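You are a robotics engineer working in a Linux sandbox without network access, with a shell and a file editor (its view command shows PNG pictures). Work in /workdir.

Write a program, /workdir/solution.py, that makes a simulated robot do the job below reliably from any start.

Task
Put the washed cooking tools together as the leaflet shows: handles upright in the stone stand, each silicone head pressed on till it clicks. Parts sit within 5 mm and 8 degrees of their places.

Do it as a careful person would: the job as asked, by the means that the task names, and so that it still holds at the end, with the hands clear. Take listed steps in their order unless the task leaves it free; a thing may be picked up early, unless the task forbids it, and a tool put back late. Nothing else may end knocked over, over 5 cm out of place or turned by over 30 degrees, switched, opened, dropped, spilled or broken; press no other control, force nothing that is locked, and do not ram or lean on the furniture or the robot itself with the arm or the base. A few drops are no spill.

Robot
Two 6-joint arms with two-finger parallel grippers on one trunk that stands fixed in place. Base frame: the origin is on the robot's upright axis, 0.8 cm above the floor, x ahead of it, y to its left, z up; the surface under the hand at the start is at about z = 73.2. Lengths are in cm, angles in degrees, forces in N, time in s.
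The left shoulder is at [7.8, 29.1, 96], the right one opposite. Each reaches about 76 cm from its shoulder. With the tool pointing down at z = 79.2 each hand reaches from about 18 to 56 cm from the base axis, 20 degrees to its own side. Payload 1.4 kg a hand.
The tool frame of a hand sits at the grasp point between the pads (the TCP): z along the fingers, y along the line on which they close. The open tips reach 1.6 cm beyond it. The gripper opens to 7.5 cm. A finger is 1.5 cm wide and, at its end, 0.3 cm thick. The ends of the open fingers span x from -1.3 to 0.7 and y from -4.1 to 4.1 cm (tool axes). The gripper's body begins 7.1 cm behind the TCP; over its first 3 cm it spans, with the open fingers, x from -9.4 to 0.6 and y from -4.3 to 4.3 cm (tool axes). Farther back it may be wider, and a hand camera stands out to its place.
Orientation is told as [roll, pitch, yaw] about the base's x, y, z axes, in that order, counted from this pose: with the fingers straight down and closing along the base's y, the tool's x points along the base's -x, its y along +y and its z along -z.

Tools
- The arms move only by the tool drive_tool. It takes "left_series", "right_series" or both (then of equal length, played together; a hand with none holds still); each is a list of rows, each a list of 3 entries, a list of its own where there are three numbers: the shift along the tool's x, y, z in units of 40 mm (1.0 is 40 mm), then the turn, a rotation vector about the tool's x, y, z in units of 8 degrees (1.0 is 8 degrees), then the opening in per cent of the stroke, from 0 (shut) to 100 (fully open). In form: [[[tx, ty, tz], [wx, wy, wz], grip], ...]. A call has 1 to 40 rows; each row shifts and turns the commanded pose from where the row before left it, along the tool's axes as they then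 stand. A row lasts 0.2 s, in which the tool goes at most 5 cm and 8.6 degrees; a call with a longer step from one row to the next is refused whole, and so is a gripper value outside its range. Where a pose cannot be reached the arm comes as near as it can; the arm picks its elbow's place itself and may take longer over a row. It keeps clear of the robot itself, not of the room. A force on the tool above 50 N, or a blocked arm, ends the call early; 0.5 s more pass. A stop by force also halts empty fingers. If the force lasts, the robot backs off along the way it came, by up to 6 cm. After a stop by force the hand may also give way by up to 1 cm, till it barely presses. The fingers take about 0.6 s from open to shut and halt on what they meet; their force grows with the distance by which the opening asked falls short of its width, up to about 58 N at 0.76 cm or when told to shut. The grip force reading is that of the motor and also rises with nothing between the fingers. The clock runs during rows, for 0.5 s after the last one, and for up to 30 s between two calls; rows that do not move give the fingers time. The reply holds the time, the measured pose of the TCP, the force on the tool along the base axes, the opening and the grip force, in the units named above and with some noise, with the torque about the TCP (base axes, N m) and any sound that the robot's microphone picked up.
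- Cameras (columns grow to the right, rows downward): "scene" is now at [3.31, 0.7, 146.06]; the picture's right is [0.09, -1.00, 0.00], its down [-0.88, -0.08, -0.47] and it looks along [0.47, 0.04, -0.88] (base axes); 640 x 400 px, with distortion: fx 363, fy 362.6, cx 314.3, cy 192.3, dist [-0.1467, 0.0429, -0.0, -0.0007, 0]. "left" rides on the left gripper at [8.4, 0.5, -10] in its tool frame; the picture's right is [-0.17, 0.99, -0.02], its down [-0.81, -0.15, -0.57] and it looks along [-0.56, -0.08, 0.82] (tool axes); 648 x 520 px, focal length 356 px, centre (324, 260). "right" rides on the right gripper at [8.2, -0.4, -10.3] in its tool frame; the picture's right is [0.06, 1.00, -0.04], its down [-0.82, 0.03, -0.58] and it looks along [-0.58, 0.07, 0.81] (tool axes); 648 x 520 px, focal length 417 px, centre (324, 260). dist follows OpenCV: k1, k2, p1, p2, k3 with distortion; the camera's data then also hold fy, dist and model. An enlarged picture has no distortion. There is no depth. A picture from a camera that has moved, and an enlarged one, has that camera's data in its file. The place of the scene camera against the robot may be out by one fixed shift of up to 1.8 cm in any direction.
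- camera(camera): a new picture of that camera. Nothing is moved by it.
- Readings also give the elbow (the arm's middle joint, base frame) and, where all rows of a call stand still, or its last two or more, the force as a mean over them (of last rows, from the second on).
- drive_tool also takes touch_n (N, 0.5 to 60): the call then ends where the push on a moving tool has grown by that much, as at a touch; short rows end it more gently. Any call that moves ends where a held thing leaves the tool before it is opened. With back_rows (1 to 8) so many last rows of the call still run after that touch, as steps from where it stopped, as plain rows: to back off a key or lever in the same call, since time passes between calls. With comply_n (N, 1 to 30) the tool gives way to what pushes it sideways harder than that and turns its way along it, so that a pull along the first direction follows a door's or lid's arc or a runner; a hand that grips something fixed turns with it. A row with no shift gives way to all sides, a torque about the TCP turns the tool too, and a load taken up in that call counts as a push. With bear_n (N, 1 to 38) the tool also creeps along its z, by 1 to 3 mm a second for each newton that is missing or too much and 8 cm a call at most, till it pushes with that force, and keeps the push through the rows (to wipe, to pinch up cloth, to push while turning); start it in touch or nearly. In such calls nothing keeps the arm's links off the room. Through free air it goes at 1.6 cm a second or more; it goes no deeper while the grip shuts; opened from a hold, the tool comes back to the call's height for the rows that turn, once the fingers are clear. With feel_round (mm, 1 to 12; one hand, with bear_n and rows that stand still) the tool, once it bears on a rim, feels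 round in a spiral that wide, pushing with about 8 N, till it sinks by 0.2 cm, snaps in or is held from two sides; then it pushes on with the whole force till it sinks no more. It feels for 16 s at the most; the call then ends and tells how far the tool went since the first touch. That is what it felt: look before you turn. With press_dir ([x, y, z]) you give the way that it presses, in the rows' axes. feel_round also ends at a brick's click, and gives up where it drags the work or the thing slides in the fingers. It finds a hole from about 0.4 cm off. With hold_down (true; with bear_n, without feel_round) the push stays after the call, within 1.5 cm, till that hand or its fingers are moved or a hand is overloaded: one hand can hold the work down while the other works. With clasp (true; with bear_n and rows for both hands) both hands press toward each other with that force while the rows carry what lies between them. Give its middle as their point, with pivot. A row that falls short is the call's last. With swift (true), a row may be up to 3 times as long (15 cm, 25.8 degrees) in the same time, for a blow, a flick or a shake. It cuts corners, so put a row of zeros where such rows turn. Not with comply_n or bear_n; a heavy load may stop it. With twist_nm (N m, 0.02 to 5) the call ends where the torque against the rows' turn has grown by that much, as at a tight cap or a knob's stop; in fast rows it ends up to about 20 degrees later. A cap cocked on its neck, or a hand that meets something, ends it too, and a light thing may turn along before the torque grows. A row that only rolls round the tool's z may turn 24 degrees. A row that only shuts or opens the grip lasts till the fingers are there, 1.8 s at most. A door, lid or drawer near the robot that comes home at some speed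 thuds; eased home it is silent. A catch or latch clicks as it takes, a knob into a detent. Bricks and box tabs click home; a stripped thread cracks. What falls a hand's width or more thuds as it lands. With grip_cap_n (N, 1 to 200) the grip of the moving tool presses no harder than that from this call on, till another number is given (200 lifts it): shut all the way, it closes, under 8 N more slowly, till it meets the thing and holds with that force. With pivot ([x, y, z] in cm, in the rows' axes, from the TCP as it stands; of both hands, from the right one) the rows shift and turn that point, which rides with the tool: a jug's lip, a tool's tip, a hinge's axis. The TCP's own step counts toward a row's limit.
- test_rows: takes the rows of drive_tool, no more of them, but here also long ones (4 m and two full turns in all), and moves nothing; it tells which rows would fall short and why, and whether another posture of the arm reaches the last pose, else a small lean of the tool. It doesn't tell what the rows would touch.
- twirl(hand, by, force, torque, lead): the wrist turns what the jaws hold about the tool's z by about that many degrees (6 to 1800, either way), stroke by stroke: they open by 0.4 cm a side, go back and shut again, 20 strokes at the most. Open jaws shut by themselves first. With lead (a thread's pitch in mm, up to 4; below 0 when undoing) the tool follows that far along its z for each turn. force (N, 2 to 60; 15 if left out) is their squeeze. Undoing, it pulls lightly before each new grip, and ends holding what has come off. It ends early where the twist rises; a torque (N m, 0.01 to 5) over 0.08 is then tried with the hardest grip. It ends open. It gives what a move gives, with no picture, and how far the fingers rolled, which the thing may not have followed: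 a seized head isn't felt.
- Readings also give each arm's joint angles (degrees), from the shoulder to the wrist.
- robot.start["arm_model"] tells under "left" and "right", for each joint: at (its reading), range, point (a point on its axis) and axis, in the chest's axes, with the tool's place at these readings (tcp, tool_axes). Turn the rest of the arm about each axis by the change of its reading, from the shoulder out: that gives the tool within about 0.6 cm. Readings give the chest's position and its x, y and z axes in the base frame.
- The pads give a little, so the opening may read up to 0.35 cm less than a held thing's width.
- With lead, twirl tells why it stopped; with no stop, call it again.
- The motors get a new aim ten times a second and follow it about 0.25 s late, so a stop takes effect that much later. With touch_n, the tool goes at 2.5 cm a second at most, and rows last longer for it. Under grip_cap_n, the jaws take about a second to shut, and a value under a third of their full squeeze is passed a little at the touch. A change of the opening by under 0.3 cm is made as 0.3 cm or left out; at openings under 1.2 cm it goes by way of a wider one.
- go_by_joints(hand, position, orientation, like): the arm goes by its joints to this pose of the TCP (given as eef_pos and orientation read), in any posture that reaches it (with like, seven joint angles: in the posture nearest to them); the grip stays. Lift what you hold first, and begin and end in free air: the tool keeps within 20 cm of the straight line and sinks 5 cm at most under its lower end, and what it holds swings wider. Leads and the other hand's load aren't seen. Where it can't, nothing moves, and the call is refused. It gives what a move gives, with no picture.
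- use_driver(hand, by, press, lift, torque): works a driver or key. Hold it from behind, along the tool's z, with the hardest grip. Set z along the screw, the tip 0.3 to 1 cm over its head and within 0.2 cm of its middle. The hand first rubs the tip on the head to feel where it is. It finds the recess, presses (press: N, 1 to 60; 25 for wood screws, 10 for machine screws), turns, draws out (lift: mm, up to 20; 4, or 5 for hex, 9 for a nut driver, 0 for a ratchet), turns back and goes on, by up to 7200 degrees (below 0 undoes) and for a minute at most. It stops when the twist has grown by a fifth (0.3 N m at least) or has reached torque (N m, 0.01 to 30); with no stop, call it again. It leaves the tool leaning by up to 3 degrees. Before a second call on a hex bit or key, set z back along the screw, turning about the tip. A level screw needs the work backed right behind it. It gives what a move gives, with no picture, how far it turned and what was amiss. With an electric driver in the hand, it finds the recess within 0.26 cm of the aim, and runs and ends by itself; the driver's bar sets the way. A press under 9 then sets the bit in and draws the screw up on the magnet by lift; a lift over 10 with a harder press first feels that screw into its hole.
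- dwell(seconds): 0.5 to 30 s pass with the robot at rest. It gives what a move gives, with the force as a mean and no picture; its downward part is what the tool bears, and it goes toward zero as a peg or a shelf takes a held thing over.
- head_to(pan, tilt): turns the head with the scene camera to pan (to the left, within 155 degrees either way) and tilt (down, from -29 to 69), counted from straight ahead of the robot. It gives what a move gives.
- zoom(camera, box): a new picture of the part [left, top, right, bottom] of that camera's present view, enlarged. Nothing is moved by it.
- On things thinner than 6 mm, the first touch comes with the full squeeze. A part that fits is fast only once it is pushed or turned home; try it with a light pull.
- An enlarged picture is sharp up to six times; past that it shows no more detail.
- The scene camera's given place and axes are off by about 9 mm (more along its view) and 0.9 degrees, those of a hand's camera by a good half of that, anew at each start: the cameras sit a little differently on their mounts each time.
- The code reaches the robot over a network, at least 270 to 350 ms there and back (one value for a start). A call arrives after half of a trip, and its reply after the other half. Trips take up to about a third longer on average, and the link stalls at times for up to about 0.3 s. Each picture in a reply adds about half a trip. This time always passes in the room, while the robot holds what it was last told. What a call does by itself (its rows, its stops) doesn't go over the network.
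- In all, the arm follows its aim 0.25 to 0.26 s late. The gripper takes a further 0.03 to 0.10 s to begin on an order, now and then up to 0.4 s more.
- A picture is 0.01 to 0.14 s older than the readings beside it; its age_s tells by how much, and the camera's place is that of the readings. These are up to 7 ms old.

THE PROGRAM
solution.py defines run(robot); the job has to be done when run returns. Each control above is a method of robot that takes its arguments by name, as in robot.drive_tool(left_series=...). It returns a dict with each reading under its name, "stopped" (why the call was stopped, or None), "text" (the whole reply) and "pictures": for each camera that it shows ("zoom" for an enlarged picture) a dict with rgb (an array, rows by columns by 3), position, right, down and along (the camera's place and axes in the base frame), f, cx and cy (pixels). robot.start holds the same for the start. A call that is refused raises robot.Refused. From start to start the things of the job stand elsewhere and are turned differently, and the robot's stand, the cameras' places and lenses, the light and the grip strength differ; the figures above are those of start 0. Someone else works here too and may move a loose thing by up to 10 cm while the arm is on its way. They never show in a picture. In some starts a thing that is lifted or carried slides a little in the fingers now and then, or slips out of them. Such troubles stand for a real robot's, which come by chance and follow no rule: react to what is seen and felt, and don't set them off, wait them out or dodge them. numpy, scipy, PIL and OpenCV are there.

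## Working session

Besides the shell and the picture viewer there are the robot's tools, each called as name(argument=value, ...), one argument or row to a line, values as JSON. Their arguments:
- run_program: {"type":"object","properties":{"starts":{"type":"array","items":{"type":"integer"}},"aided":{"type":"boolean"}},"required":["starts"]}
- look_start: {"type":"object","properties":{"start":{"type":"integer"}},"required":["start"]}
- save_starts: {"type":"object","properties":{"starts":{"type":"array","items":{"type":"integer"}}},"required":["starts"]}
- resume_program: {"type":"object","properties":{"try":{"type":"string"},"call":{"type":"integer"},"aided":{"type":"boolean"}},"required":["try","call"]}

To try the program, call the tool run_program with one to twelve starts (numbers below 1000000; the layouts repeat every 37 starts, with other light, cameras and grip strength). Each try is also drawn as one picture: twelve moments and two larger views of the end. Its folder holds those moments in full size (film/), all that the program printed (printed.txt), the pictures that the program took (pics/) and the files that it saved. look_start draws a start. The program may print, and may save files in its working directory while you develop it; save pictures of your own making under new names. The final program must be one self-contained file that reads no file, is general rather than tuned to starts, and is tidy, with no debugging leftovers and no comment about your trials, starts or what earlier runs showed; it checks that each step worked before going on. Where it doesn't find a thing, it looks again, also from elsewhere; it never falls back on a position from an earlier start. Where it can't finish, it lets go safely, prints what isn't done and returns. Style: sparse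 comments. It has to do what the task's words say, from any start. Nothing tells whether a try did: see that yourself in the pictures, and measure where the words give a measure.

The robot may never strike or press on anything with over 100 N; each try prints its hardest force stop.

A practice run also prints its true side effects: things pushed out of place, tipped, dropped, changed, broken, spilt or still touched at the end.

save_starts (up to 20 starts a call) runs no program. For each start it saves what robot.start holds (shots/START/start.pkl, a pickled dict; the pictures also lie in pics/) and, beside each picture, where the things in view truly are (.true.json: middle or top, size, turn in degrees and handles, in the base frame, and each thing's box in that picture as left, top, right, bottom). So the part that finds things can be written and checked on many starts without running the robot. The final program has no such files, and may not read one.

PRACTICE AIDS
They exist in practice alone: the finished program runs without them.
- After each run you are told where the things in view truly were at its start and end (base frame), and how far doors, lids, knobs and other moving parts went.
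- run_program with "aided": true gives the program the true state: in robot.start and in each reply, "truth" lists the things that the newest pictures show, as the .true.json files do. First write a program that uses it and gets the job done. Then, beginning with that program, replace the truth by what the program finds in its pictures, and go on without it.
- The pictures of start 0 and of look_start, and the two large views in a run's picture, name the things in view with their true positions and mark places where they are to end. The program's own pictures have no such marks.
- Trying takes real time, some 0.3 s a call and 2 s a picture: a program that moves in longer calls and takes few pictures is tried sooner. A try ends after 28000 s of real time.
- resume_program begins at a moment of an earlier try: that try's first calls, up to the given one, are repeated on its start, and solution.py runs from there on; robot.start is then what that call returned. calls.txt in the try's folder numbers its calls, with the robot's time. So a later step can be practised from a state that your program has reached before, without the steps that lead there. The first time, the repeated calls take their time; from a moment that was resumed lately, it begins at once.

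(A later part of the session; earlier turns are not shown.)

run_program(
  starts=[57,58,59,60,61,62,63,77,78,79,80,81],
)

```text
start 57: the program ran to its end; ended at 981 s after 690 calls; force stops 0; side effects: none; picture: runs/026_start57/film.png
truly, at the start (base frame, cm): stone utensil stand middle [53.9, 8.8, 76.3], turned -151.0 degrees; beech handle middle [46.0, 48.7, 77.0], turned -47.0 degrees; beech handle middle [49.0, 44.1, 77.0], turned -42.0 degrees; beech handle middle [52.5, 39.1, 77.0], turned -54.0 degrees; beech handle middle [56.0, 36.5, 77.0], turned -48.0 degrees; pink spatula head middle [54.3, -26.4, 80.3], turned 106.0 degrees; green turner head middle [45.1, -20.0, 80.4], turned -90.0 degrees; yellow scraper head middle [54.4, -16.3, 76.0], turned -134.0 degrees; blue brush head middle [40.5, -34.0, 75.7], turned -156.0 degrees; pegged drying board middle [49.6, -24.5, 75.6], turned -90.0 degrees; ribbed drying board middle [51.7, 41.9, 75.3], turned -48.0 degrees
truly, at the end (base frame, cm): stone utensil stand middle [53.9, 8.8, 76.3], turned -151.0 degrees; beech handle middle [63.4, 14.1, 84.4], turned -150.0 degrees; beech handle middle [50.7, 7.1, 84.4], turned -152.0 degrees; beech handle middle [44.4, 3.6, 84.4], turned -151.0 degrees; beech handle middle [57.1, 10.5, 84.4], turned -152.0 degrees; pink spatula head middle [44.4, 3.6, 95.9], turned -152.0 degrees; green turner head middle [50.7, 7.1, 96.0], turned -152.0 degrees; yellow scraper head middle [57.1, 10.5, 95.9], turned -152.0 degrees; blue brush head middle [63.4, 14.1, 95.4], turned -151.0 degrees; ribbed drying board middle [51.7, 41.9, 75.3], turned -48.0 degrees; pegged drying board middle [49.6, -24.5, 75.6], turned -90.0 degrees
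All four tools are put together.
calls 690 pics 249 robot 979.1 real 1430 cpu 75

start 58: the program ran to its end; ended at 1418 s after 889 calls; force stops 0; side effects: none; picture: runs/026_start58/film.png
truly, at the start (base frame, cm): stone utensil stand middle [54.9, 10.0, 76.3], turned 106.0 degrees; beech handle middle [49.0, 54.3, 77.0], turned -91.0 degrees; beech handle middle [48.4, 50.2, 77.0], turned -87.0 degrees; beech handle middle [46.8, 44.2, 77.0], turned -97.0 degrees; beech handle middle [48.9, 38.8, 77.0], turned -86.0 degrees; pink spatula head middle [56.1, -20.0, 80.1], turned 89.0 degrees; green turner head middle [47.6, -11.3, 80.2], turned -91.0 degrees; yellow scraper head middle [43.2, -12.9, 76.0], turned -176.0 degrees; blue brush head middle [61.2, -24.0, 76.0], turned 27.0 degrees; ribbed drying board middle [48.2, 47.5, 75.4], turned -93.0 degrees; pegged drying board middle [51.8, -15.7, 75.6], turned -91.0 degrees
truly, at the end (base frame, cm): stone utensil stand middle [54.9, 10.0, 76.3], turned 106.0 degrees; beech handle middle [52.1, 20.0, 84.1], turned 106.0 degrees; beech handle middle [57.6, 0.0, 84.1], turned -75.0 degrees; beech handle middle [55.8, 6.7, 84.1], turned -77.0 degrees; beech handle middle [53.9, 13.3, 84.1], turned 106.0 degrees; pink spatula head middle [52.1, 20.0, 95.1], turned 108.0 degrees; green turner head middle [53.9, 13.4, 95.2], turned -72.0 degrees; yellow scraper head middle [55.8, 6.7, 95.1], turned 103.0 degrees; blue brush head middle [57.7, 0.1, 94.6], turned -75.0 degrees; ribbed drying board middle [48.2, 47.5, 75.4], turned -93.0 degrees; pegged drying board middle [51.7, -15.7, 75.6], turned -91.0 degrees
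Setback: stopped in row 9 (left hand): the held thing left the tool
Setback: pink has slid in the fingers
Setback: green has slid in the fingers
Setback: stopped in row 5 (right hand): the held thing left the tool
All four tools are put together.
calls 889 pics 338 robot 1415.8 real 2047 cpu 114

start 59: the program ran to its end; ended at 1232 s after 829 calls; force stops 0; side effects: none; picture: runs/026_start59/film.png
truly, at the start (base frame, cm): stone utensil stand middle [43.9, 13.5, 76.6], turned -105.0 degrees; beech handle middle [43.4, 54.4, 77.3], turned -89.0 degrees; beech handle middle [43.3, 48.6, 77.3], turned -74.0 degrees; beech handle middle [46.2, 45.1, 77.3], turned -71.0 degrees; beech handle middle [48.3, 38.8, 77.3], turned -68.0 degrees; pink spatula head middle [51.7, -19.4, 80.7], turned 112.0 degrees; green turner head middle [43.2, -12.6, 80.8], turned -83.0 degrees; yellow scraper head middle [46.8, -6.5, 75.9], turned 77.0 degrees; blue brush head middle [40.5, -26.3, 76.3], turned -13.0 degrees; ribbed drying board middle [45.4, 46.6, 75.6], turned -73.0 degrees; pegged drying board middle [48.3, -16.6, 75.9], turned -83.0 degrees
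truly, at the end (base frame, cm): stone utensil stand middle [43.9, 13.5, 76.6], turned -105.0 degrees; beech handle middle [40.9, 2.7, 85.0], turned -106.0 degrees; beech handle middle [46.8, 24.4, 85.0], turned -107.0 degrees; beech handle middle [42.9, 9.9, 85.0], turned -106.0 degrees; beech handle middle [44.9, 17.1, 85.0], turned -105.0 degrees; pink spatula head middle [40.9, 2.7, 96.9], turned -106.0 degrees; green turner head middle [42.9, 10.0, 96.9], turned -106.0 degrees; yellow scraper head middle [44.9, 17.1, 96.8], turned 76.0 degrees; blue brush head middle [46.8, 24.4, 96.3], turned -107.0 degrees; ribbed drying board middle [45.4, 46.6, 75.6], turned -73.0 degrees; pegged drying board middle [48.6, -16.6, 75.9], turned -83.0 degrees
Setback: handle 2 has slid in the fingers
Setback: the fingers met something short of handle 2
Setback: handle 2 has slid in the fingers
Setback: handle 4 has slid in the fingers
Setback: handle 1 has slid in the fingers
Setback: yellow has slid in the fingers
Setback: no free way for the right arm
All four tools are put together.
calls 829 pics 317 robot 1230.0 real 1741 cpu 114

start 60: the program ran to its end; ended at 1224 s after 826 calls; force stops 0; side effects: none; picture: runs/026_start60/film.png
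truly, at the start (base frame, cm): stone utensil stand middle [49.9, 3.5, 76.0], turned 139.0 degrees; beech handle middle [58.1, 52.4, 76.8], turned -93.0 degrees; beech handle middle [57.2, 48.8, 76.8], turned -90.0 degrees; beech handle middle [56.7, 43.3, 76.8], turned -99.0 degrees; beech handle middle [56.9, 36.7, 76.8], turned -93.0 degrees; pink spatula head middle [50.6, -21.4, 79.7], turned 99.0 degrees; green turner head middle [41.5, -16.4, 79.7], turned -71.0 degrees; yellow scraper head middle [46.3, -29.5, 75.1], turned 102.0 degrees; blue brush head middle [45.1, -17.2, 75.8], turned -14.0 degrees; pegged drying board middle [46.8, -19.0, 75.3], turned -71.0 degrees; ribbed drying board middle [57.4, 45.5, 75.1], turned -99.0 degrees
truly, at the end (base frame, cm): stone utensil stand middle [49.9, 3.5, 76.0], turned 139.0 degrees; beech handle middle [42.3, 10.1, 83.5], turned 139.0 degrees; beech handle middle [47.3, 5.6, 83.5], turned -40.0 degrees; beech handle middle [52.5, 1.3, 83.5], turned -41.0 degrees; beech handle middle [57.4, -3.1, 83.5], turned 139.0 degrees; pink spatula head middle [57.4, -3.0, 94.2], turned 139.0 degrees; green turner head middle [52.4, 1.3, 94.2], turned -41.0 degrees; yellow scraper head middle [47.3, 5.6, 94.1], turned 141.0 degrees; blue brush head middle [42.3, 10.1, 93.7], turned 139.0 degrees; ribbed drying board middle [57.4, 45.5, 75.1], turned -99.0 degrees; pegged drying board middle [47.0, -19.2, 75.3], turned -72.0 degrees
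Setback: pink is not home yet
Setback: pink is not home yet
Setback: pink is not home yet
All four tools are put together.
calls 826 pics 275 robot 1221.8 real 1751 cpu 136

start 61: the program ran to its end; ended at 1021 s after 654 calls; force stops 0; side effects: none; picture: runs/026_start61/film.png
truly, at the start (base frame, cm): stone utensil stand middle [42.8, -10.9, 75.7], turned 39.0 degrees; beech handle middle [44.7, 35.4, 76.4], turned -96.0 degrees; beech handle middle [45.3, 31.6, 76.4], turned -93.0 degrees; beech handle middle [43.9, 27.5, 76.4], turned -90.0 degrees; beech handle middle [44.4, 23.2, 76.4], turned -81.0 degrees; pink spatula head middle [49.3, -43.8, 79.9], turned 107.0 degrees; green turner head middle [40.3, -33.7, 80.0], turned -85.0 degrees; yellow scraper head middle [42.3, -48.8, 75.0], turned -127.0 degrees; blue brush head middle [37.2, -29.8, 75.4], turned -88.0 degrees; ribbed drying board middle [44.3, 29.7, 74.6], turned -90.0 degrees; pegged drying board middle [45.5, -38.1, 75.0], turned -85.0 degrees
truly, at the end (base frame, cm): stone utensil stand middle [42.8, -10.9, 75.7], turned 39.0 degrees; beech handle middle [39.9, -13.2, 84.3], turned -141.0 degrees; beech handle middle [33.9, -18.1, 84.3], turned -142.0 degrees; beech handle middle [45.8, -8.5, 84.3], turned -144.0 degrees; beech handle middle [51.7, -3.8, 84.3], turned -141.0 degrees; pink spatula head middle [51.7, -3.8, 96.4], turned -142.0 degrees; green turner head middle [45.8, -8.5, 96.6], turned 36.0 degrees; yellow scraper head middle [39.9, -13.1, 96.4], turned 39.0 degrees; blue brush head middle [33.9, -18.1, 95.8], turned 39.0 degrees; pegged drying board middle [45.7, -37.9, 75.0], turned -86.0 degrees; ribbed drying board middle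 [44.3, 29.7, 74.6], turned -90.0 degrees
Setback: handle 2 is not home yet
Setback: not where it was: handle 3
All four tools are put together.
calls 654 pics 244 robot 1019.0 real 1375 cpu 115

start 62: the program ran to its end; ended at 1200 s after 771 calls; force stops 0; side effects: none; picture: runs/026_start62/film.png
truly, at the start (base frame, cm): stone utensil stand middle [48.9, 10.0, 75.7], turned 83.0 degrees; beech handle middle [41.8, 51.1, 76.3], turned 133.0 degrees; beech handle middle [44.7, 46.7, 76.3], turned 118.0 degrees; beech handle middle [49.3, 43.3, 76.3], turned -57.0 degrees; beech handle middle [50.4, 39.4, 76.3], turned -51.0 degrees; pink spatula head middle [54.3, -22.9, 79.4], turned 89.0 degrees; green turner head middle [46.1, -14.4, 79.4], turned -91.0 degrees; yellow scraper head middle [42.7, -15.3, 75.4], turned 176.0 degrees; blue brush head middle [52.7, -15.8, 75.5], turned 32.0 degrees; ribbed drying board middle [47.2, 46.5, 74.8], turned -61.0 degrees; pegged drying board middle [50.2, -18.7, 75.0], turned -91.0 degrees
truly, at the end (base frame, cm): stone utensil stand middle [48.9, 10.0, 75.7], turned 83.0 degrees; beech handle middle [47.7, 0.1, 83.1], turned -97.0 degrees; beech handle middle [48.6, 6.7, 83.1], turned -97.0 degrees; beech handle middle [50.2, 20.0, 83.1], turned -97.0 degrees; beech handle middle [49.3, 13.3, 83.1], turned -97.0 degrees; pink spatula head middle [47.7, 0.1, 93.8], turned 81.0 degrees; green turner head middle [48.6, 6.8, 93.8], turned -97.0 degrees; yellow scraper head middle [49.3, 13.3, 93.7], turned 83.0 degrees; blue brush head middle [50.2, 20.1, 93.3], turned 83.0 degrees; ribbed drying board middle [47.2, 46.5, 74.8], turned -61.0 degrees; pegged drying board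 middle [50.1, -18.4, 75.0], turned -92.0 degrees
Setback: green is not home yet
All four tools are put together.
calls 771 pics 255 robot 1197.0 real 1704 cpu 93

start 63: the program ran to its end; ended at 965 s after 698 calls; force stops 0; side effects: none; picture: runs/026_start63/film.png
truly, at the start (base frame, cm): stone utensil stand middle [43.6, 7.3, 76.4], turned -37.0 degrees; beech handle middle [47.7, 43.5, 77.2], turned 91.0 degrees; beech handle middle [48.9, 37.6, 77.2], turned 100.0 degrees; beech handle middle [47.9, 31.6, 77.0], turned -80.0 degrees; beech handle middle [52.3, 27.6, 77.1], turned 91.0 degrees; pink spatula head middle [45.0, -29.7, 80.2], turned -93.0 degrees; green turner head middle [36.9, -19.6, 80.3], turned -99.0 degrees; yellow scraper head middle [43.5, -14.7, 75.8], turned 155.0 degrees; blue brush head middle [40.0, -34.4, 76.1], turned -23.0 degrees; pegged drying board middle [40.5, -24.5, 75.8], turned -99.0 degrees; ribbed drying board middle [49.8, 35.4, 75.5], turned -80.0 degrees
truly, at the end (base frame, cm): stone utensil stand middle [43.6, 7.3, 76.4], turned -37.0 degrees; beech handle middle [35.4, 13.5, 84.1], turned 144.0 degrees; beech handle middle [40.8, 9.4, 84.1], turned 144.0 degrees; beech handle middle [51.7, 1.2, 84.1], turned 143.0 degrees; beech handle middle [46.2, 5.2, 84.1], turned 141.0 degrees; pink spatula head middle [51.7, 1.2, 95.0], turned -37.0 degrees; green turner head middle [46.2, 5.3, 95.1], turned -39.0 degrees; yellow scraper head middle [40.8, 9.4, 95.0], turned 144.0 degrees; blue brush head middle [35.5, 13.5, 94.5], turned -37.0 degrees; pegged drying board middle [40.7, -24.6, 75.8], turned -98.0 degrees; ribbed drying board middle [49.8, 35.4, 75.5], turned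 -80.0 degrees
All four tools are put together.
calls 698 pics 243 robot 963.3 real 1360 cpu 75

start 77: the program ran to its end; ended at 1211 s after 789 calls; force stops 0; side effects: none; picture: runs/026_start77/film.png
truly, at the start (base frame, cm): stone utensil stand middle [44.3, 7.9, 76.3], turned 25.0 degrees; beech handle middle [45.5, 44.1, 77.0], turned -72.0 degrees; beech handle middle [48.0, 40.0, 77.0], turned -69.0 degrees; beech handle middle [50.6, 35.1, 77.0], turned -64.0 degrees; beech handle middle [51.5, 31.1, 77.0], turned -62.0 degrees; pink spatula head middle [52.4, -22.1, 80.3], turned 115.0 degrees; green turner head middle [38.8, -19.3, 80.4], turned -68.0 degrees; yellow scraper head middle [43.6, -11.9, 75.9], turned -104.0 degrees; blue brush head middle [57.5, -27.1, 75.5], turned -157.0 degrees; pegged drying board middle [44.7, -21.8, 75.6], turned -68.0 degrees; ribbed drying board middle [48.8, 37.0, 75.3], turned -62.0 degrees
truly, at the end (base frame, cm): stone utensil stand middle [44.3, 7.9, 76.3], turned 25.0 degrees; beech handle middle [54.0, 12.5, 84.4], turned -155.0 degrees; beech handle middle [41.0, 6.3, 84.4], turned -155.0 degrees; beech handle middle [47.5, 9.5, 84.4], turned -156.0 degrees; beech handle middle [34.5, 3.4, 84.4], turned -155.0 degrees; pink spatula head middle [54.0, 12.5, 95.9], turned 26.0 degrees; green turner head middle [47.5, 9.5, 96.0], turned 25.0 degrees; yellow scraper head middle [41.0, 6.3, 96.0], turned 25.0 degrees; blue brush head middle [34.4, 3.6, 95.4], turned -154.0 degrees; ribbed drying board middle [48.8, 37.0, 75.3], turned -62.0 degrees; pegged drying board middle [44.7, -21.8, 75.6], turned -68.0 degrees
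Setback: handle 3 has slid in the fingers
Setback: blue is not home yet
Setback: blue is not home yet
All four tools are put together.
calls 789 pics 276 robot 1208.4 real 1692 cpu 94

start 78: the program ran to its end; ended at 1104 s after 768 calls; force stops 0; side effects: none; picture: runs/026_start78/film.png
truly, at the start (base frame, cm): stone utensil stand middle [48.3, 9.3, 76.5], turned -35.0 degrees; beech handle middle [51.5, 52.4, 77.1], turned -103.0 degrees; beech handle middle [49.7, 47.5, 77.1], turned -111.0 degrees; beech handle middle [48.4, 41.8, 77.1], turned -112.0 degrees; beech handle middle [44.3, 37.5, 77.1], turned -108.0 degrees; pink spatula head middle [46.6, -28.1, 80.7], turned 55.0 degrees; green turner head middle [44.8, -15.0, 80.7], turned -127.0 degrees; yellow scraper head middle [44.1, -24.8, 76.2], turned -43.0 degrees; blue brush head middle [39.3, -16.8, 76.2], turned -127.0 degrees; ribbed drying board middle [48.1, 45.8, 75.4], turned -110.0 degrees; pegged drying board middle [45.7, -21.5, 75.8], turned -127.0 degrees
truly, at the end (base frame, cm): stone utensil stand middle [48.3, 9.3, 76.5], turned -35.0 degrees; beech handle middle [45.1, 11.4, 84.9], turned 146.0 degrees; beech handle middle [39.0, 15.8, 84.9], turned 145.0 degrees; beech handle middle [57.5, 2.9, 84.9], turned 146.0 degrees; beech handle middle [51.3, 7.1, 84.9], turned 145.0 degrees; pink spatula head middle [57.5, 2.9, 96.9], turned 146.0 degrees; green turner head middle [51.3, 7.1, 97.0], turned -35.0 degrees; yellow scraper head middle [45.1, 11.4, 96.9], turned -34.0 degrees; blue brush head middle [39.0, 15.7, 96.3], turned 144.0 degrees; ribbed drying board middle [48.1, 45.8, 75.4], turned -110.0 degrees; pegged drying board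 middle [45.8, -21.6, 75.8], turned -127.0 degrees
Setback: green is not home yet
All four tools are put together.
calls 768 pics 264 robot 1101.9 real 1569 cpu 76

start 79: the program ran to its end; ended at 1017 s after 684 calls; force stops 0; side effects: none; picture: runs/026_start79/film.png
truly, at the start (base frame, cm): stone utensil stand middle [43.9, 14.2, 75.8], turned 171.0 degrees; beech handle middle [46.3, 56.3, 76.5], turned -96.0 degrees; beech handle middle [41.7, 52.8, 76.4], turned -105.0 degrees; beech handle middle [43.7, 47.0, 76.5], turned -99.0 degrees; beech handle middle [43.5, 41.2, 76.5], turned -92.0 degrees; pink spatula head middle [52.8, -18.2, 79.6], turned 89.0 degrees; green turner head middle [42.8, -11.3, 79.6], turned -93.0 degrees; yellow scraper head middle [47.5, -11.2, 75.5], turned -39.0 degrees; blue brush head middle [37.4, -16.6, 75.1], turned 99.0 degrees; pegged drying board middle [46.9, -15.8, 75.1], turned -93.0 degrees; ribbed drying board middle [44.6, 50.2, 74.9], turned -101.0 degrees
truly, at the end (base frame, cm): stone utensil stand middle [43.9, 14.2, 75.8], turned 171.0 degrees; beech handle middle [33.8, 15.7, 83.4], turned -7.0 degrees; beech handle middle [54.1, 12.6, 83.4], turned 171.0 degrees; beech handle middle [47.3, 13.6, 83.4], turned -10.0 degrees; beech handle middle [40.6, 14.6, 83.4], turned 172.0 degrees; pink spatula head middle [33.8, 15.7, 94.3], turned 173.0 degrees; green turner head middle [40.6, 14.6, 94.4], turned -8.0 degrees; yellow scraper head middle [47.3, 13.6, 94.3], turned 171.0 degrees; blue brush head middle [54.2, 12.5, 93.8], turned 171.0 degrees; ribbed drying board middle [44.6, 50.2, 74.9], turned -101.0 degrees; pegged drying board middle [46.9, -15.8,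 75.1], turned -93.0 degrees
Setback: handle 4 has slid in the fingers
All four tools are put together.
calls 684 pics 247 robot 1015.2 real 1446 cpu 77

start 80: the program ran to its end; ended at 1235 s after 883 calls; force stops 0; side effects: none; picture: runs/026_start80/film.png
truly, at the start (base frame, cm): stone utensil stand middle [43.6, 13.3, 75.8], turned 74.0 degrees; beech handle middle [45.1, 50.0, 76.7], turned -88.0 degrees; beech handle middle [45.9, 46.4, 76.7], turned 98.0 degrees; beech handle middle [46.6, 41.6, 76.7], turned 98.0 degrees; beech handle middle [47.4, 35.8, 76.7], turned 90.0 degrees; pink spatula head middle [52.2, -18.0, 79.7], turned -91.0 degrees; green turner head middle [40.2, -12.5, 79.8], turned -76.0 degrees; yellow scraper head middle [45.2, -8.9, 75.5], turned 13.0 degrees; blue brush head middle [36.7, -17.9, 75.3], turned 155.0 degrees; ribbed drying board middle [46.7, 44.0, 74.9], turned -82.0 degrees; pegged drying board middle [45.5, -15.7, 75.1], turned -76.0 degrees; leaflet middle [73.6, 22.2, 87.0], turned -86.0 degrees
truly, at the end (base frame, cm): stone utensil stand middle [38.2, 12.3, 75.8], turned 65.0 degrees; beech handle middle [42.7, 21.7, 83.7], turned -116.0 degrees; beech handle middle [33.7, 2.7, 83.7], turned -117.0 degrees; beech handle middle [39.8, 15.4, 83.7], turned -116.0 degrees; beech handle middle [36.6, 9.0, 83.7], turned -115.0 degrees; pink spatula head middle [33.7, 2.7, 94.9], turned -116.0 degrees; green turner head middle [36.7, 9.1, 95.0], turned -115.0 degrees; yellow scraper head middle [39.7, 15.4, 94.9], turned -116.0 degrees; blue brush head middle [42.7, 21.8, 94.4], turned 62.0 degrees; ribbed drying board middle [46.7, 44.0, 74.9], turned -82.0 degrees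; pegged drying board middle [45.5, -15.7, 75.1], turned -76.0 degrees
Setback: green is not home yet
Setback: the right arm does not reach
Setback: the right arm does not reach
Setback: the right arm does not reach
Setback: the right arm does not reach
Setback: the right arm does not reach
Setback: green is not home yet
Setback: green is not home yet
All four tools are put together.
calls 883 pics 299 robot 1233.3 real 1799 cpu 89

start 81: the program ran to its end; ended at 1095 s after 764 calls; force stops 0; side effects: none; picture: runs/026_start81/film.png
truly, at the start (base frame, cm): stone utensil stand middle [45.3, -2.0, 76.6], turned 24.0 degrees; beech handle middle [46.0, 46.0, 77.5], turned -109.0 degrees; beech handle middle [44.8, 40.7, 77.5], turned 74.0 degrees; beech handle middle [46.1, 34.7, 77.5], turned 64.0 degrees; beech handle middle [41.6, 29.5, 77.5], turned 60.0 degrees; pink spatula head middle [36.6, -35.5, 80.5], turned 55.0 degrees; green turner head middle [33.7, -26.1, 80.5], turned -113.0 degrees; yellow scraper head middle [41.9, -25.4, 76.3], turned -143.0 degrees; blue brush head middle [26.9, -36.1, 76.5], turned -126.0 degrees; pegged drying board middle [36.0, -31.8, 76.0], turned -113.0 degrees; ribbed drying board middle [44.5, 38.0, 75.8], turned -106.0 degrees
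truly, at the end (base frame, cm): stone utensil stand middle [45.3, -2.0, 76.6], turned 24.0 degrees; beech handle middle [42.2, -3.3, 84.4], turned -157.0 degrees; beech handle middle [35.8, -6.1, 84.4], turned -156.0 degrees; beech handle middle [54.7, 2.2, 84.4], turned -156.0 degrees; beech handle middle [48.5, -0.5, 84.4], turned -157.0 degrees; pink spatula head middle [54.7, 2.2, 95.4], turned 24.0 degrees; green turner head middle [48.5, -0.5, 95.5], turned -158.0 degrees; yellow scraper head middle [42.2, -3.3, 95.4], turned 22.0 degrees; blue brush head middle [35.8, -6.1, 94.9], turned -157.0 degrees; pegged drying board middle [36.0, -31.8, 76.0], turned -113.0 degrees; ribbed drying board middle [44.5, 38.0, 75.8], turned -106.0 degrees; checked napkin middle [62.3, -57.6, 76.7], its own corners [[69.4, -56.4, 75.6], [64.9, -64.9, 74.7], [55.7, -56.8, 74.7], [64.8, -46.7, 75.0]], 17% lying open
Setback: handle 1 did not go in
All four tools are put together.
calls 764 pics 296 robot 1092.5 real 1587 cpu 83
```

```bash
cd /workdir && ls && ls runs | tail -20 && grep "AT stand" runs/026_start80/trace.txt | head -60
```

```text
dev
old
pics
runs
shots
solution.py
src
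start0
view
025_start20
025_start21
025_start22
025_start23
025_start24
025_start25
025_start26
025_start47
026_start57
026_start58
026_start59
026_start60
026_start61
026_start62
026_start63
026_start77
026_start78
026_start79
026_start80
026_start81
   7     7    AT stand [44.12 12.92 77.39] -106.1
  18    28    AT stand [43.52 12.64 78.09] -105.5
  18    28    AT stand [43.05 12.88 77.86] -105.9
  18    28    AT stand [43.2  12.97 77.55] -106.2
  18    28    AT stand [43.26 13.01 77.3 ] -106.2
  29    58    AT stand [43.22 13.12 77.38] -106.0
  29    58    AT stand [43.21 13.12 77.29] -106.0
  29    58    AT stand [43.19 13.15 77.29] -106.2
  29    58    AT stand [43.15 13.13 77.34] -106.2
  29    58    AT stand [43.12 13.13 77.4 ] -106.3
  94   188    AT stand [43.17 13.27 77.48] -106.3
 100   197    AT stand [43.18 13.28 77.44] -106.3
 105   202    AT stand [43.18 13.27 77.44] -106.3
 115   211    AT stand [43.18 13.27 77.45] -106.2
 122   220    AT stand [43.18 13.27 77.45] -106.3
 125   232    AT stand [43.19 13.27 77.43] -106.3
 168   292    AT stand [43.18 13.27 77.44] -106.3
 173   302    AT stand [43.18 13.28 77.38] -106.1
 183   316    AT stand [43.2  13.3  77.36] -106.1
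 191   323    AT stand [43.21 13.31 77.35] -106.2
 198   332    AT stand [43.2  13.28 77.38] -106.2
 201   343    AT stand [43.21 13.29 77.37] -106.3
 243   399    AT stand [43.19 13.3  77.39] -106.3
 248   407    AT stand [43.21 13.31 77.38] -106.3
 253   412    AT stand [43.2  13.3  77.39] -106.3
 261   418    AT stand [43.2  13.29 77.39] -106.3
 268   427    AT stand [43.2  13.29 77.39] -106.3
 319   499    AT stand [43.19 13.28 77.37] -106.3
 324   508    AT stand [43.21 13.3  77.37] -106.3
 330   513    AT stand [43.2  13.31 77.38] -106.3
 338   520    AT stand [43.19 13.31 77.38] -106.2
 345   529    AT stand [43.2  13.31 77.38] -106.3
 367   568    AT stand [43.17 13.29 77.4 ] -106.3
 372   577    AT stand [43.18 13.32 77.41] -106.3
 380   590    AT stand [43.19 13.32 77.41] -106.2
 392   601    AT stand [43.19 13.32 77.41] -106.2
 420   632    AT stand [43.19 13.29 77.4 ] -106.3
 423   643    AT stand [43.19 13.31 77.4 ] -106.3
 441   666    AT stand [43.17 13.29 77.41] -106.3
 446   674    AT stand [43.17 13.29 77.41] -106.3
 453   683    AT stand [43.17 13.29 77.41] -106.3
 465   695    AT stand [43.18 13.29 77.41] -106.3
 502   737    AT stand [40.19 12.58 77.42] -111.3
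 507   742    AT stand [40.19 12.56 77.42] -111.3
 514   754    AT stand [40.2  12.56 77.41] -111.3
 519   758    AT stand [40.2  12.56 77.4 ] -111.3
 524   763    AT stand [40.2  12.56 77.4 ] -111.3
 529   767    AT stand [40.2  12.55 77.4 ] -111.3
 534   771    AT stand [40.2  12.54 77.4 ] -111.3
 550   795    AT stand [40.2  12.58 77.4 ] -111.2
 579   829    AT stand [40.2  12.56 77.4 ] -111.2
 584   833    AT stand [40.2  12.57 77.41] -111.2
 607   870    AT stand [40.22 12.59 77.4 ] -111.2
 637   904    AT stand [37.82 12.27 77.4 ] -115.6
 642   908    AT stand [37.8  12.26 77.4 ] -115.6
 660   940    AT stand [37.84 12.29 77.4 ] -115.6
 688   972    AT stand [37.82 12.3  77.4 ] -115.6
 691   983    AT stand [37.83 12.31 77.4 ] -115.6
 732  1043    AT stand [37.83 12.29 77.42] -115.6
 737  1052    AT stand [37.84 12.28 77.41] -115.6
```

```bash
cd /workdir && cat src/job.py
```

```text
from scout import *

# ---- The job ----

HOVER = 2.5
SEATED = 0.35
PLUMB = np.radians(1.7)
EMPTY = 0.04
FIRM_PUSH, HARDEST_PUSH = 13.0, 38.0
PATIENCE = 10


class Job:
    def __init__(self, robot):
        self.world = World(robot.start)
        self.rig = Rig(robot, self.world)
        self.scout = Scout(self.rig)
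        self.steps = self.row = self.grasp = self.first_places = None
        self.hole, self.clicked, self.baulks, self.tried = {}, set(), [], {name: [] for name in PARTS}

    def base(self, name):
        return next((handle for handle in HANDLES if name in HEADS and self.hole[handle] == self.hole[name]), "stand")

    def socket(self, name):
        """The seated part's pose on its base."""
        top = SHAPES["stand"].holes[self.hole[name]] if name in HANDLES else UP * SHAPES[HANDLES[0]].length / 2
        return shift(top * self.world.scale - foot(self.world, name) - UP * overlap(self.world, name))

    def seat(self, name):
        return self.world.place(self.base(name)) @ self.socket(name)

    def offset(self, name):
        """Where the part's lower end is, from its seated place."""
        end = foot(self.world, name)
        return apply(inv(self.seat(name)) @ self.world.place(name), end) - end

    def fitted(self, name):
        if name in HEADS and name not in self.clicked:
            return False
        return self.world.holder.get(name) == self.base(name) and self.offset(name)[2] < SEATED

    def undone(self, name):
        """Whether a part is not fitted or, once all are, is the head of a tool that leans in its hole."""
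        if name in HEADS and all(map(self.fitted, PARTS)):
            return norm(self.world.value[self.base(name)][:2, 2]) > PLUMB
        return not self.fitted(name)

    def router(self, name, ease, world=None):
        return Router(world or self.world, name, self.seat(name), ease, self.tried[name][:-1])

    def route(self, name, world=None):
        """Cost, hand and grasp for taking a part up: to its seat or, failing that, to a better place on the table."""
        for ease in (0, 1, 1.4):
            router = self.router(name, ease, world)
            route = router.first_grasp()
            if route:
                return route[0] + 3 * ease, *route[1:]
        return next(((50, hand, grasp) for _, hand, grasp in router.picks(SKEWS[0])), (60, None, None))

    def actual_grasp(self, name):
        return Grasp(self.world, name, inv(self.world.value[name]), self.grasp.cost)

    def take(self, hand, name, grasp, check):
        """Closes in on a part, checking it on the way, and grips it."""
        world, rig = self.world, self.rig

        def behind(cm):
            return world.place(name) @ grasp.entry @ shift(-UP * cm)

        self.tried[name].append(grasp.pose)
        rig.travel(hand, world.reach(hand, behind(BACK_OFF)))
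        rig.grip[hand] = grasp.opening
        for here, there, stages in ((BACK_OFF, 2.5, 1), (2.5, 0, 4)):
            check()
            if apart(world.place(hand), behind(here))[0] > 0.45:
                rig.glide(hand, behind(here))
            rig.settle(hand, behind(there), within=0.12 + 0.1 * there, stages=stages)
        if apart(world.place(hand), behind(0))[0] > 0.8:
            rig.glide(hand, behind(BACK_OFF))
            raise Trouble(f"the fingers met something short of {name}")
        for opening in (grasp.width + 0.4, 0):
            with contextlib.suppress(Trouble):
                rig.fingers(hand, opening)
        if not max(0.62 * grasp.width - 0.4, EMPTY) < world.opening[hand] < grasp.width + 0.6:
            self.release(hand, grasp)
            raise Trouble(f"the grip on {name} did not take")
        world.put(name, inv(grasp.pose), [0.1, 0.05, 0.1], 2 + apart(grasp.pose, grasp.entry)[1] / 8, hand, grasp.pose)
        self.grasp, world.gripped[hand] = grasp, grasp.width

    def release(self, hand, grasp):
        self.rig.fingers(hand, grasp.opening)
        self.rig.glide(hand, self.world.place(hand) @ shift(-UP * grasp.back_off))

    def pick(self, name):
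        world, rig, scout = self.world, self.rig, self.scout
        middle = scout.middle(name)
        rig.park()
        scout.review(rig.looks(["scene"], middle, 20), middle, 18)
        _, hand, grasp = self.route(name)
        if not grasp:
            scout.moved.append(name)
            self.baulks.append(name)
            if self.baulks.count(name) > 1:
                self.rake(name)
            raise Trouble(f"no way to take {name} to its seat")
        rig.fingers(hand, grasp.opening)
        self.take(hand, name, grasp,
                  lambda: scout.review([rig.look(hand)] + rig.looks(["scene"], middle, 14), middle, 3))
        rig.glide(hand, shift(UP * 6) @ world.place(hand))
        scout.check_hold(name)

    def rake(self, name):
        """Pulls a hemmed-in part into the open with the shut fingertips."""
        world, rig = self.world, self.rig
        hand, T, stroke = self.router(name, 2).raking()
        rig.fingers(hand, 0)
        rig.travel(hand, world.reach(hand, world.place(name) @ T @ shift(-UP * BACK_OFF)))
        self.scout.review([rig.look(hand)], self.scout.middle(name), 3)
        rig.glide(hand, world.place(name) @ T @ shift(-UP * 3))
        rig.settle(hand, world.place(name) @ T, stages=5)
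        rig.settle(hand, shift(stroke) @ world.place(hand), within=1, stages=2)

    def pass_on(self, name):
        """Hands the part over if its route asks for that; tells whether it did."""
        world, rig = self.world, self.rig
        giver, given = world.holder[name], self.actual_grasp(name)
        for ease, swaps in ((0, 1), (0.7, 1), (0, 2), (1, 2), (1.4, 2)):
            cost, swap = self.router(name, ease).onward(giver, given, swaps)
            if np.isfinite(cost):
                break
        else:
            self.put_down(name)
            raise Trouble(f"{name} could not be brought to its seat as it was held")
        if swap:
            taker, (spot, taken) = OTHER[giver], swap
            rig.park(taker)
            rig.travel(giver, world.reach(giver, spot @ given.pose))
            rig.fingers(taker, taken.opening)
            self.take(taker, name, taken, lambda: self.scout.check_hold(name))
            self.release(giver, given)
            self.scout.check_hold(name)
        return bool(swap)

    def put_down(self, name):
        world, rig = self.world, self.rig
        hand, grasp = world.holder[name], self.actual_grasp(name)
        rig.park(OTHER[hand])
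        T = self.router(name, 0).resting(hand, grasp, self.first_places)
        rig.travel(hand, world.reach(hand, shift(UP * 6) @ T))
        rig.settle(hand, T, stages=9)
        world.hand_to(name, None)
        self.scout.moved.append(name)
        self.release(hand, grasp)

    def observe(self, name, amount):
        """Measures a held part against its base."""
        entry = apply(self.seat(name), foot(self.world, name) + UP * overlap(self.world, name))
        views = self.scout.check_hold(name, amount, entry + UP)
        if not self.scout.confirm(views, "stand", amount, 0.55):
            self.scout.miss("stand")
        if name in HEADS:
            self.scout.confirm(views, self.base(name), amount)
        self.note(name)
        return self.offset(name)

    def enter(self, name):
        """Lines the held part up over its seat and leads it a little way in."""
        world, rig, scout = self.world, self.rig, self.scout
        hand, depth, end = world.holder[name], overlap(world, name), foot(world, name)
        rig.park(OTHER[hand])
        scout.review(rig.looks(["scene"], scout.middle("stand") + 5 * AHEAD, 24), self.seat(name)[:3, 3], 25)
        router, grasp = self.router(name, 1.5), self.actual_grasp(name)
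        facing = inv(self.seat(name)) @ min(router.seats, key=lambda seat: router.seating(hand, grasp, seat))
        play = 0.16 if name in HANDLES else 0.07

        def above(height):
            return self.seat(name) @ shift(UP * (depth + height)) @ facing @ inv(world.value[name])

        rig.travel(hand, world.reach(hand, above(HOVER)))
        entry = apply(self.seat(name), end + UP * depth)
        sweep = world.reach(hand, np.array([above(HOVER), above(-depth), above(-depth) @ shift(-UP * BACK_OFF)]))
        shun = world.spheres(hand, sweep, world.gripper(hand)).reshape(-1, 4)
        targets = entry + np.outer([-1.5, 0, 1, 2.5] if name in HEADS else [0.1, 1, 3], UP)
        scout.watch(OTHER[hand], targets, (entry - rig.lens(hand)[:3, 3]) * [1, 1, 0], shun)
        for _ in range(3):
            self.observe(name, 1)
            if not np.isfinite(self.router(name, 1.5).seating(hand, self.actual_grasp(name), self.seat(name) @ facing)):
                raise Trouble(f"{name} has slid in the fingers")
            for _ in range(4):
                rig.settle(hand, above(0.5), apply(world.value[name], end), 0.15)
                before = self.offset(name)
                doubt = world.doubt(name, self.base(name), entry)
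                if norm(doubt) > 0.8 * play:
                    scout.watch(OTHER[hand], targets, doubt, shun)
                news = self.observe(name, 0.15) - before
                if norm(news) < 2 * play and norm(world.doubt(name, self.base(name), entry)) < 0.8 * play:
                    break
            wanted, point = rig.readings(hand, above(0.2)), apply(world.value[name], end)
            for _ in range(6):
                if norm(rig.astray(hand, wanted, point)[0] * [1, 1, 0.4]) > play:
                    rig.steer(hand, wanted, point)
            for _ in range(9):
                if rig.astray(hand, wanted, point)[0][2] < 0.85 and rig.strain(hand) < 1.5 * TOUCHING:
                    rig.steer(hand, wanted, point, down=0.22)
            if self.observe(name, 1)[2] < depth - 0.4 and norm(self.offset(name)[:2]) < 0.6:
                return
            rig.glide(hand, shift(UP * 1.5) @ world.place(hand))
        raise Trouble(f"{name} did not go in")

    def press(self, name):
        """Takes an entered part straight down, a head until it clicks, and lets go of it."""
        world, rig = self.world, self.rig
        hand, point, left = world.holder[name], apply(world.value[name], foot(world, name)), self.offset(name)[2]
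        start, snaps, push = world.joints[hand], rig.snaps, 0.0
        count, newtons, lowest = (45, 1.3, left + 1.3) if name in HEADS else (6, 0.5, left - 0.15)
        try:
            if name in HANDLES:
                rig.glide(hand, shift(UP * (0.1 - left)) @ world.place(hand), 0.2)
            for _ in range(count):
                gone, push = rig.astray(hand, start, point)[0], rig.reply[hand + "_contact_force"][2]
                enough = FIRM_PUSH if rig.snaps > snaps or name in self.clicked else HARDEST_PUSH
                if push > enough or rig.strain(hand) > MOST_STRAIN or gone[2] > lowest or norm(gone[:2]) > 1:
                    break
                rig.steer(hand, start, point, down=0.05, newtons=newtons)
        finally:
            sunk = rig.astray(hand, start, point)[0][2]
            with contextlib.suppress(Trouble):
                rig.relax(hand)
                self.stand_up(name)
            if rig.snaps > snaps:
                self.clicked.add(name)
            self.let_go(name, 0 if name in self.clicked else left - sunk)
        if push > HARDEST_PUSH - 10 and self.offset(name)[2] < 0.15:
            self.clicked.add(name)

    def stand_up(self, name):
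        """Swings the held tool about its butt until it is plumb."""
        world, hand = self.world, self.world.holder[name]
        butt = apply(world.place("stand"), (SHAPES["stand"].holes[self.hole[name]] - UP * HOLE_DEPTH) * world.scale)
        gripped = apply(world.place(name), UP * inv(world.value[name])[2, 3])
        swing = np.cross(unit(gripped - butt), UP)
        if norm(swing) > PLUMB / 2:
            self.rig.settle(hand, nudge(np.r_[butt, swing]) @ shift(-butt) @ world.place(hand), within=0.2)

    def let_go(self, name, height):
        """Leaves a part on its base, about so far short of home, and measures it there."""
        world, rig, scout = self.world, self.rig, self.scout
        hand, base, grasp = world.holder[name], self.base(name), self.actual_grasp(name)
        world.put(name, self.socket(name) @ shift(UP * np.clip(height, 0, overlap(world, name))),
                  [0.03, 0.03, 0.2 if name in self.clicked else 0.6], 0.5, base, shift(foot(world, name)))
        self.release(hand, grasp)
        views = [rig.look(hand)] + rig.looks(["scene", OTHER[hand]], scout.middle(name) - 3 * UP, 14)
        for thing in dict.fromkeys(("stand", base, name)):
            if not scout.confirm(views, thing, 1, 0.55):
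                scout.miss(thing)
        self.note(name)

    def grip_again(self, name):
        """Takes hold of a part that leans or sits short of home."""
        rig, scout, router = self.rig, self.scout, self.router(name, 0.5)
        options = [(router.seating(hand, grasp, router.seats[0]), hand, grasp)
                   for hand in SIDE for grasp in router.grasps]
        cost, hand, grasp = min(options, key=lambda option: option[0])
        if not np.isfinite(cost):
            scout.moved.append(name)
            raise Trouble(f"{name} is out of reach")
        rig.park()
        rig.fingers(hand, grasp.opening)
        self.take(hand, name, grasp, lambda: scout.confirm([rig.look(hand)], name) or scout.miss(name))
        if name not in self.clicked:
            with contextlib.suppress(Trouble):
                scout.watch(OTHER[hand], scout.middle(name) + np.outer([-5, -3, 0], UP), UP)
                self.observe(name, 1)

    def note(self, name):
        pass

    def withdraw(self):
        """Gets the hands out of whatever they were at."""
        world, rig = self.world, self.rig
        for hand in sorted(SIDE, key=lambda hand: bool(world.held(hand))):
            name = world.held(hand)
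            if name:
                rig.fingers(hand, 0)
                if world.opening[hand] < EMPTY and (abs(self.offset(name)) < [1, 1, overlap(world, name) + 1]).all():
                    self.let_go(name, 1.8 * (name in HEADS))
                elif world.opening[hand] < EMPTY:
                    world.forget(name)
            way = way_out(world, hand)
            if way is not None:
                with contextlib.suppress(Trouble):
                    rig.glide(hand, way)

    def fit(self, name):
        world = self.world
        for other in filter(None, map(world.held, SIDE)):
            if other != name:
                self.put_down(other)
                raise Trouble(f"{name} has to come before {other}")
        if name not in world.holder:
            raise Trouble(f"{name} is not in sight")
        if world.holder[name] == self.base(name):
            self.grip_again(name)
        else:
            self.clicked.discard(name)
            if not world.holder[name]:
                self.pick(name)
            if all(self.pass_on(name) for _ in range(4)):
                raise Trouble(f"no good hold on {name} yet")
            self.enter(name)
        self.press(name)
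        if self.undone(name):
            raise Trouble(f"{name} is not home yet")

    def row_cost(self, row):
        """What it costs to fit the heads in this order along the stand."""
        trial, total = copy.deepcopy(self.world), 0.0
        self.hole.update(zip(row, range(4)))
        for name in self.steps:
            if name in trial.holder:
                total += self.route(name, trial)[0]
                trial.put(name, self.seat(name), 0.1, 0.1)
        return total

    def next_part(self):
        """The handles first, from the far end of the stand; then the heads in the leaflet's order."""
        holder, along = self.world.holder, self.world.place("stand")[:3, 0]
        standing = [name for name in HANDLES if holder.get(name) == "stand"]
        loose = [name for name in HANDLES if name not in standing]
        if loose and all(map(self.fitted, standing)):
            hole = max(set(range(4)) - {self.hole[name] for name in standing}, key=lambda n: n * along[0])
            self.hole.update(dict.fromkeys(loose, hole))
            seen = [name for name in loose if name in holder]
            return min(seen, key=lambda name: 0 if holder[name] else self.route(name)[0], default=loose[0])
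        if not loose and self.row[0] not in self.hole:
            if self.row_cost(self.row[::-1]) < self.row_cost(self.row) + 2 * along[1]:
                self.hole.update(zip(self.row[::-1], range(4)))
        return next(filter(self.undone, (*standing, *self.steps)), None)

    def work(self):
        """Fits part after part; after a setback it gets clear, looks at everything again and goes on from there."""
        setbacks, most = 0, 0
        while setbacks < PATIENCE:
            try:
                self.withdraw()
                if self.steps:
                    self.scout.catch_up()
                else:
                    self.steps, self.row = self.scout.survey()
                    self.first_places = self.world.boxes(self.world.lying())
                while name := self.next_part():
                    self.fit(name)
                    if sum(map(self.fitted, PARTS)) > most:
                        setbacks, most = 0, most + 1
                self.rig.park()
                self.scout.catch_up()
                if not self.next_part():
                    return
            except Exception as trouble:
                print("Setback:", trouble)
            setbacks += 1

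    def finish(self):
        """Lays down what is still held, clears the hands and tells how far the job got."""
        for _ in range(3):
                self.withdraw()
                for name in filter(None, map(self.world.held, SIDE)):
                    self.put_down(name)
                self.rig.park()
                break
        undone = [name for name in PARTS if self.undone(name)]
        print("Not fitted: " + ", ".join(undone) if undone else "All four tools are put together.")


def run(robot):
    job = Job(robot)
    job.work()
    job.finish()
```

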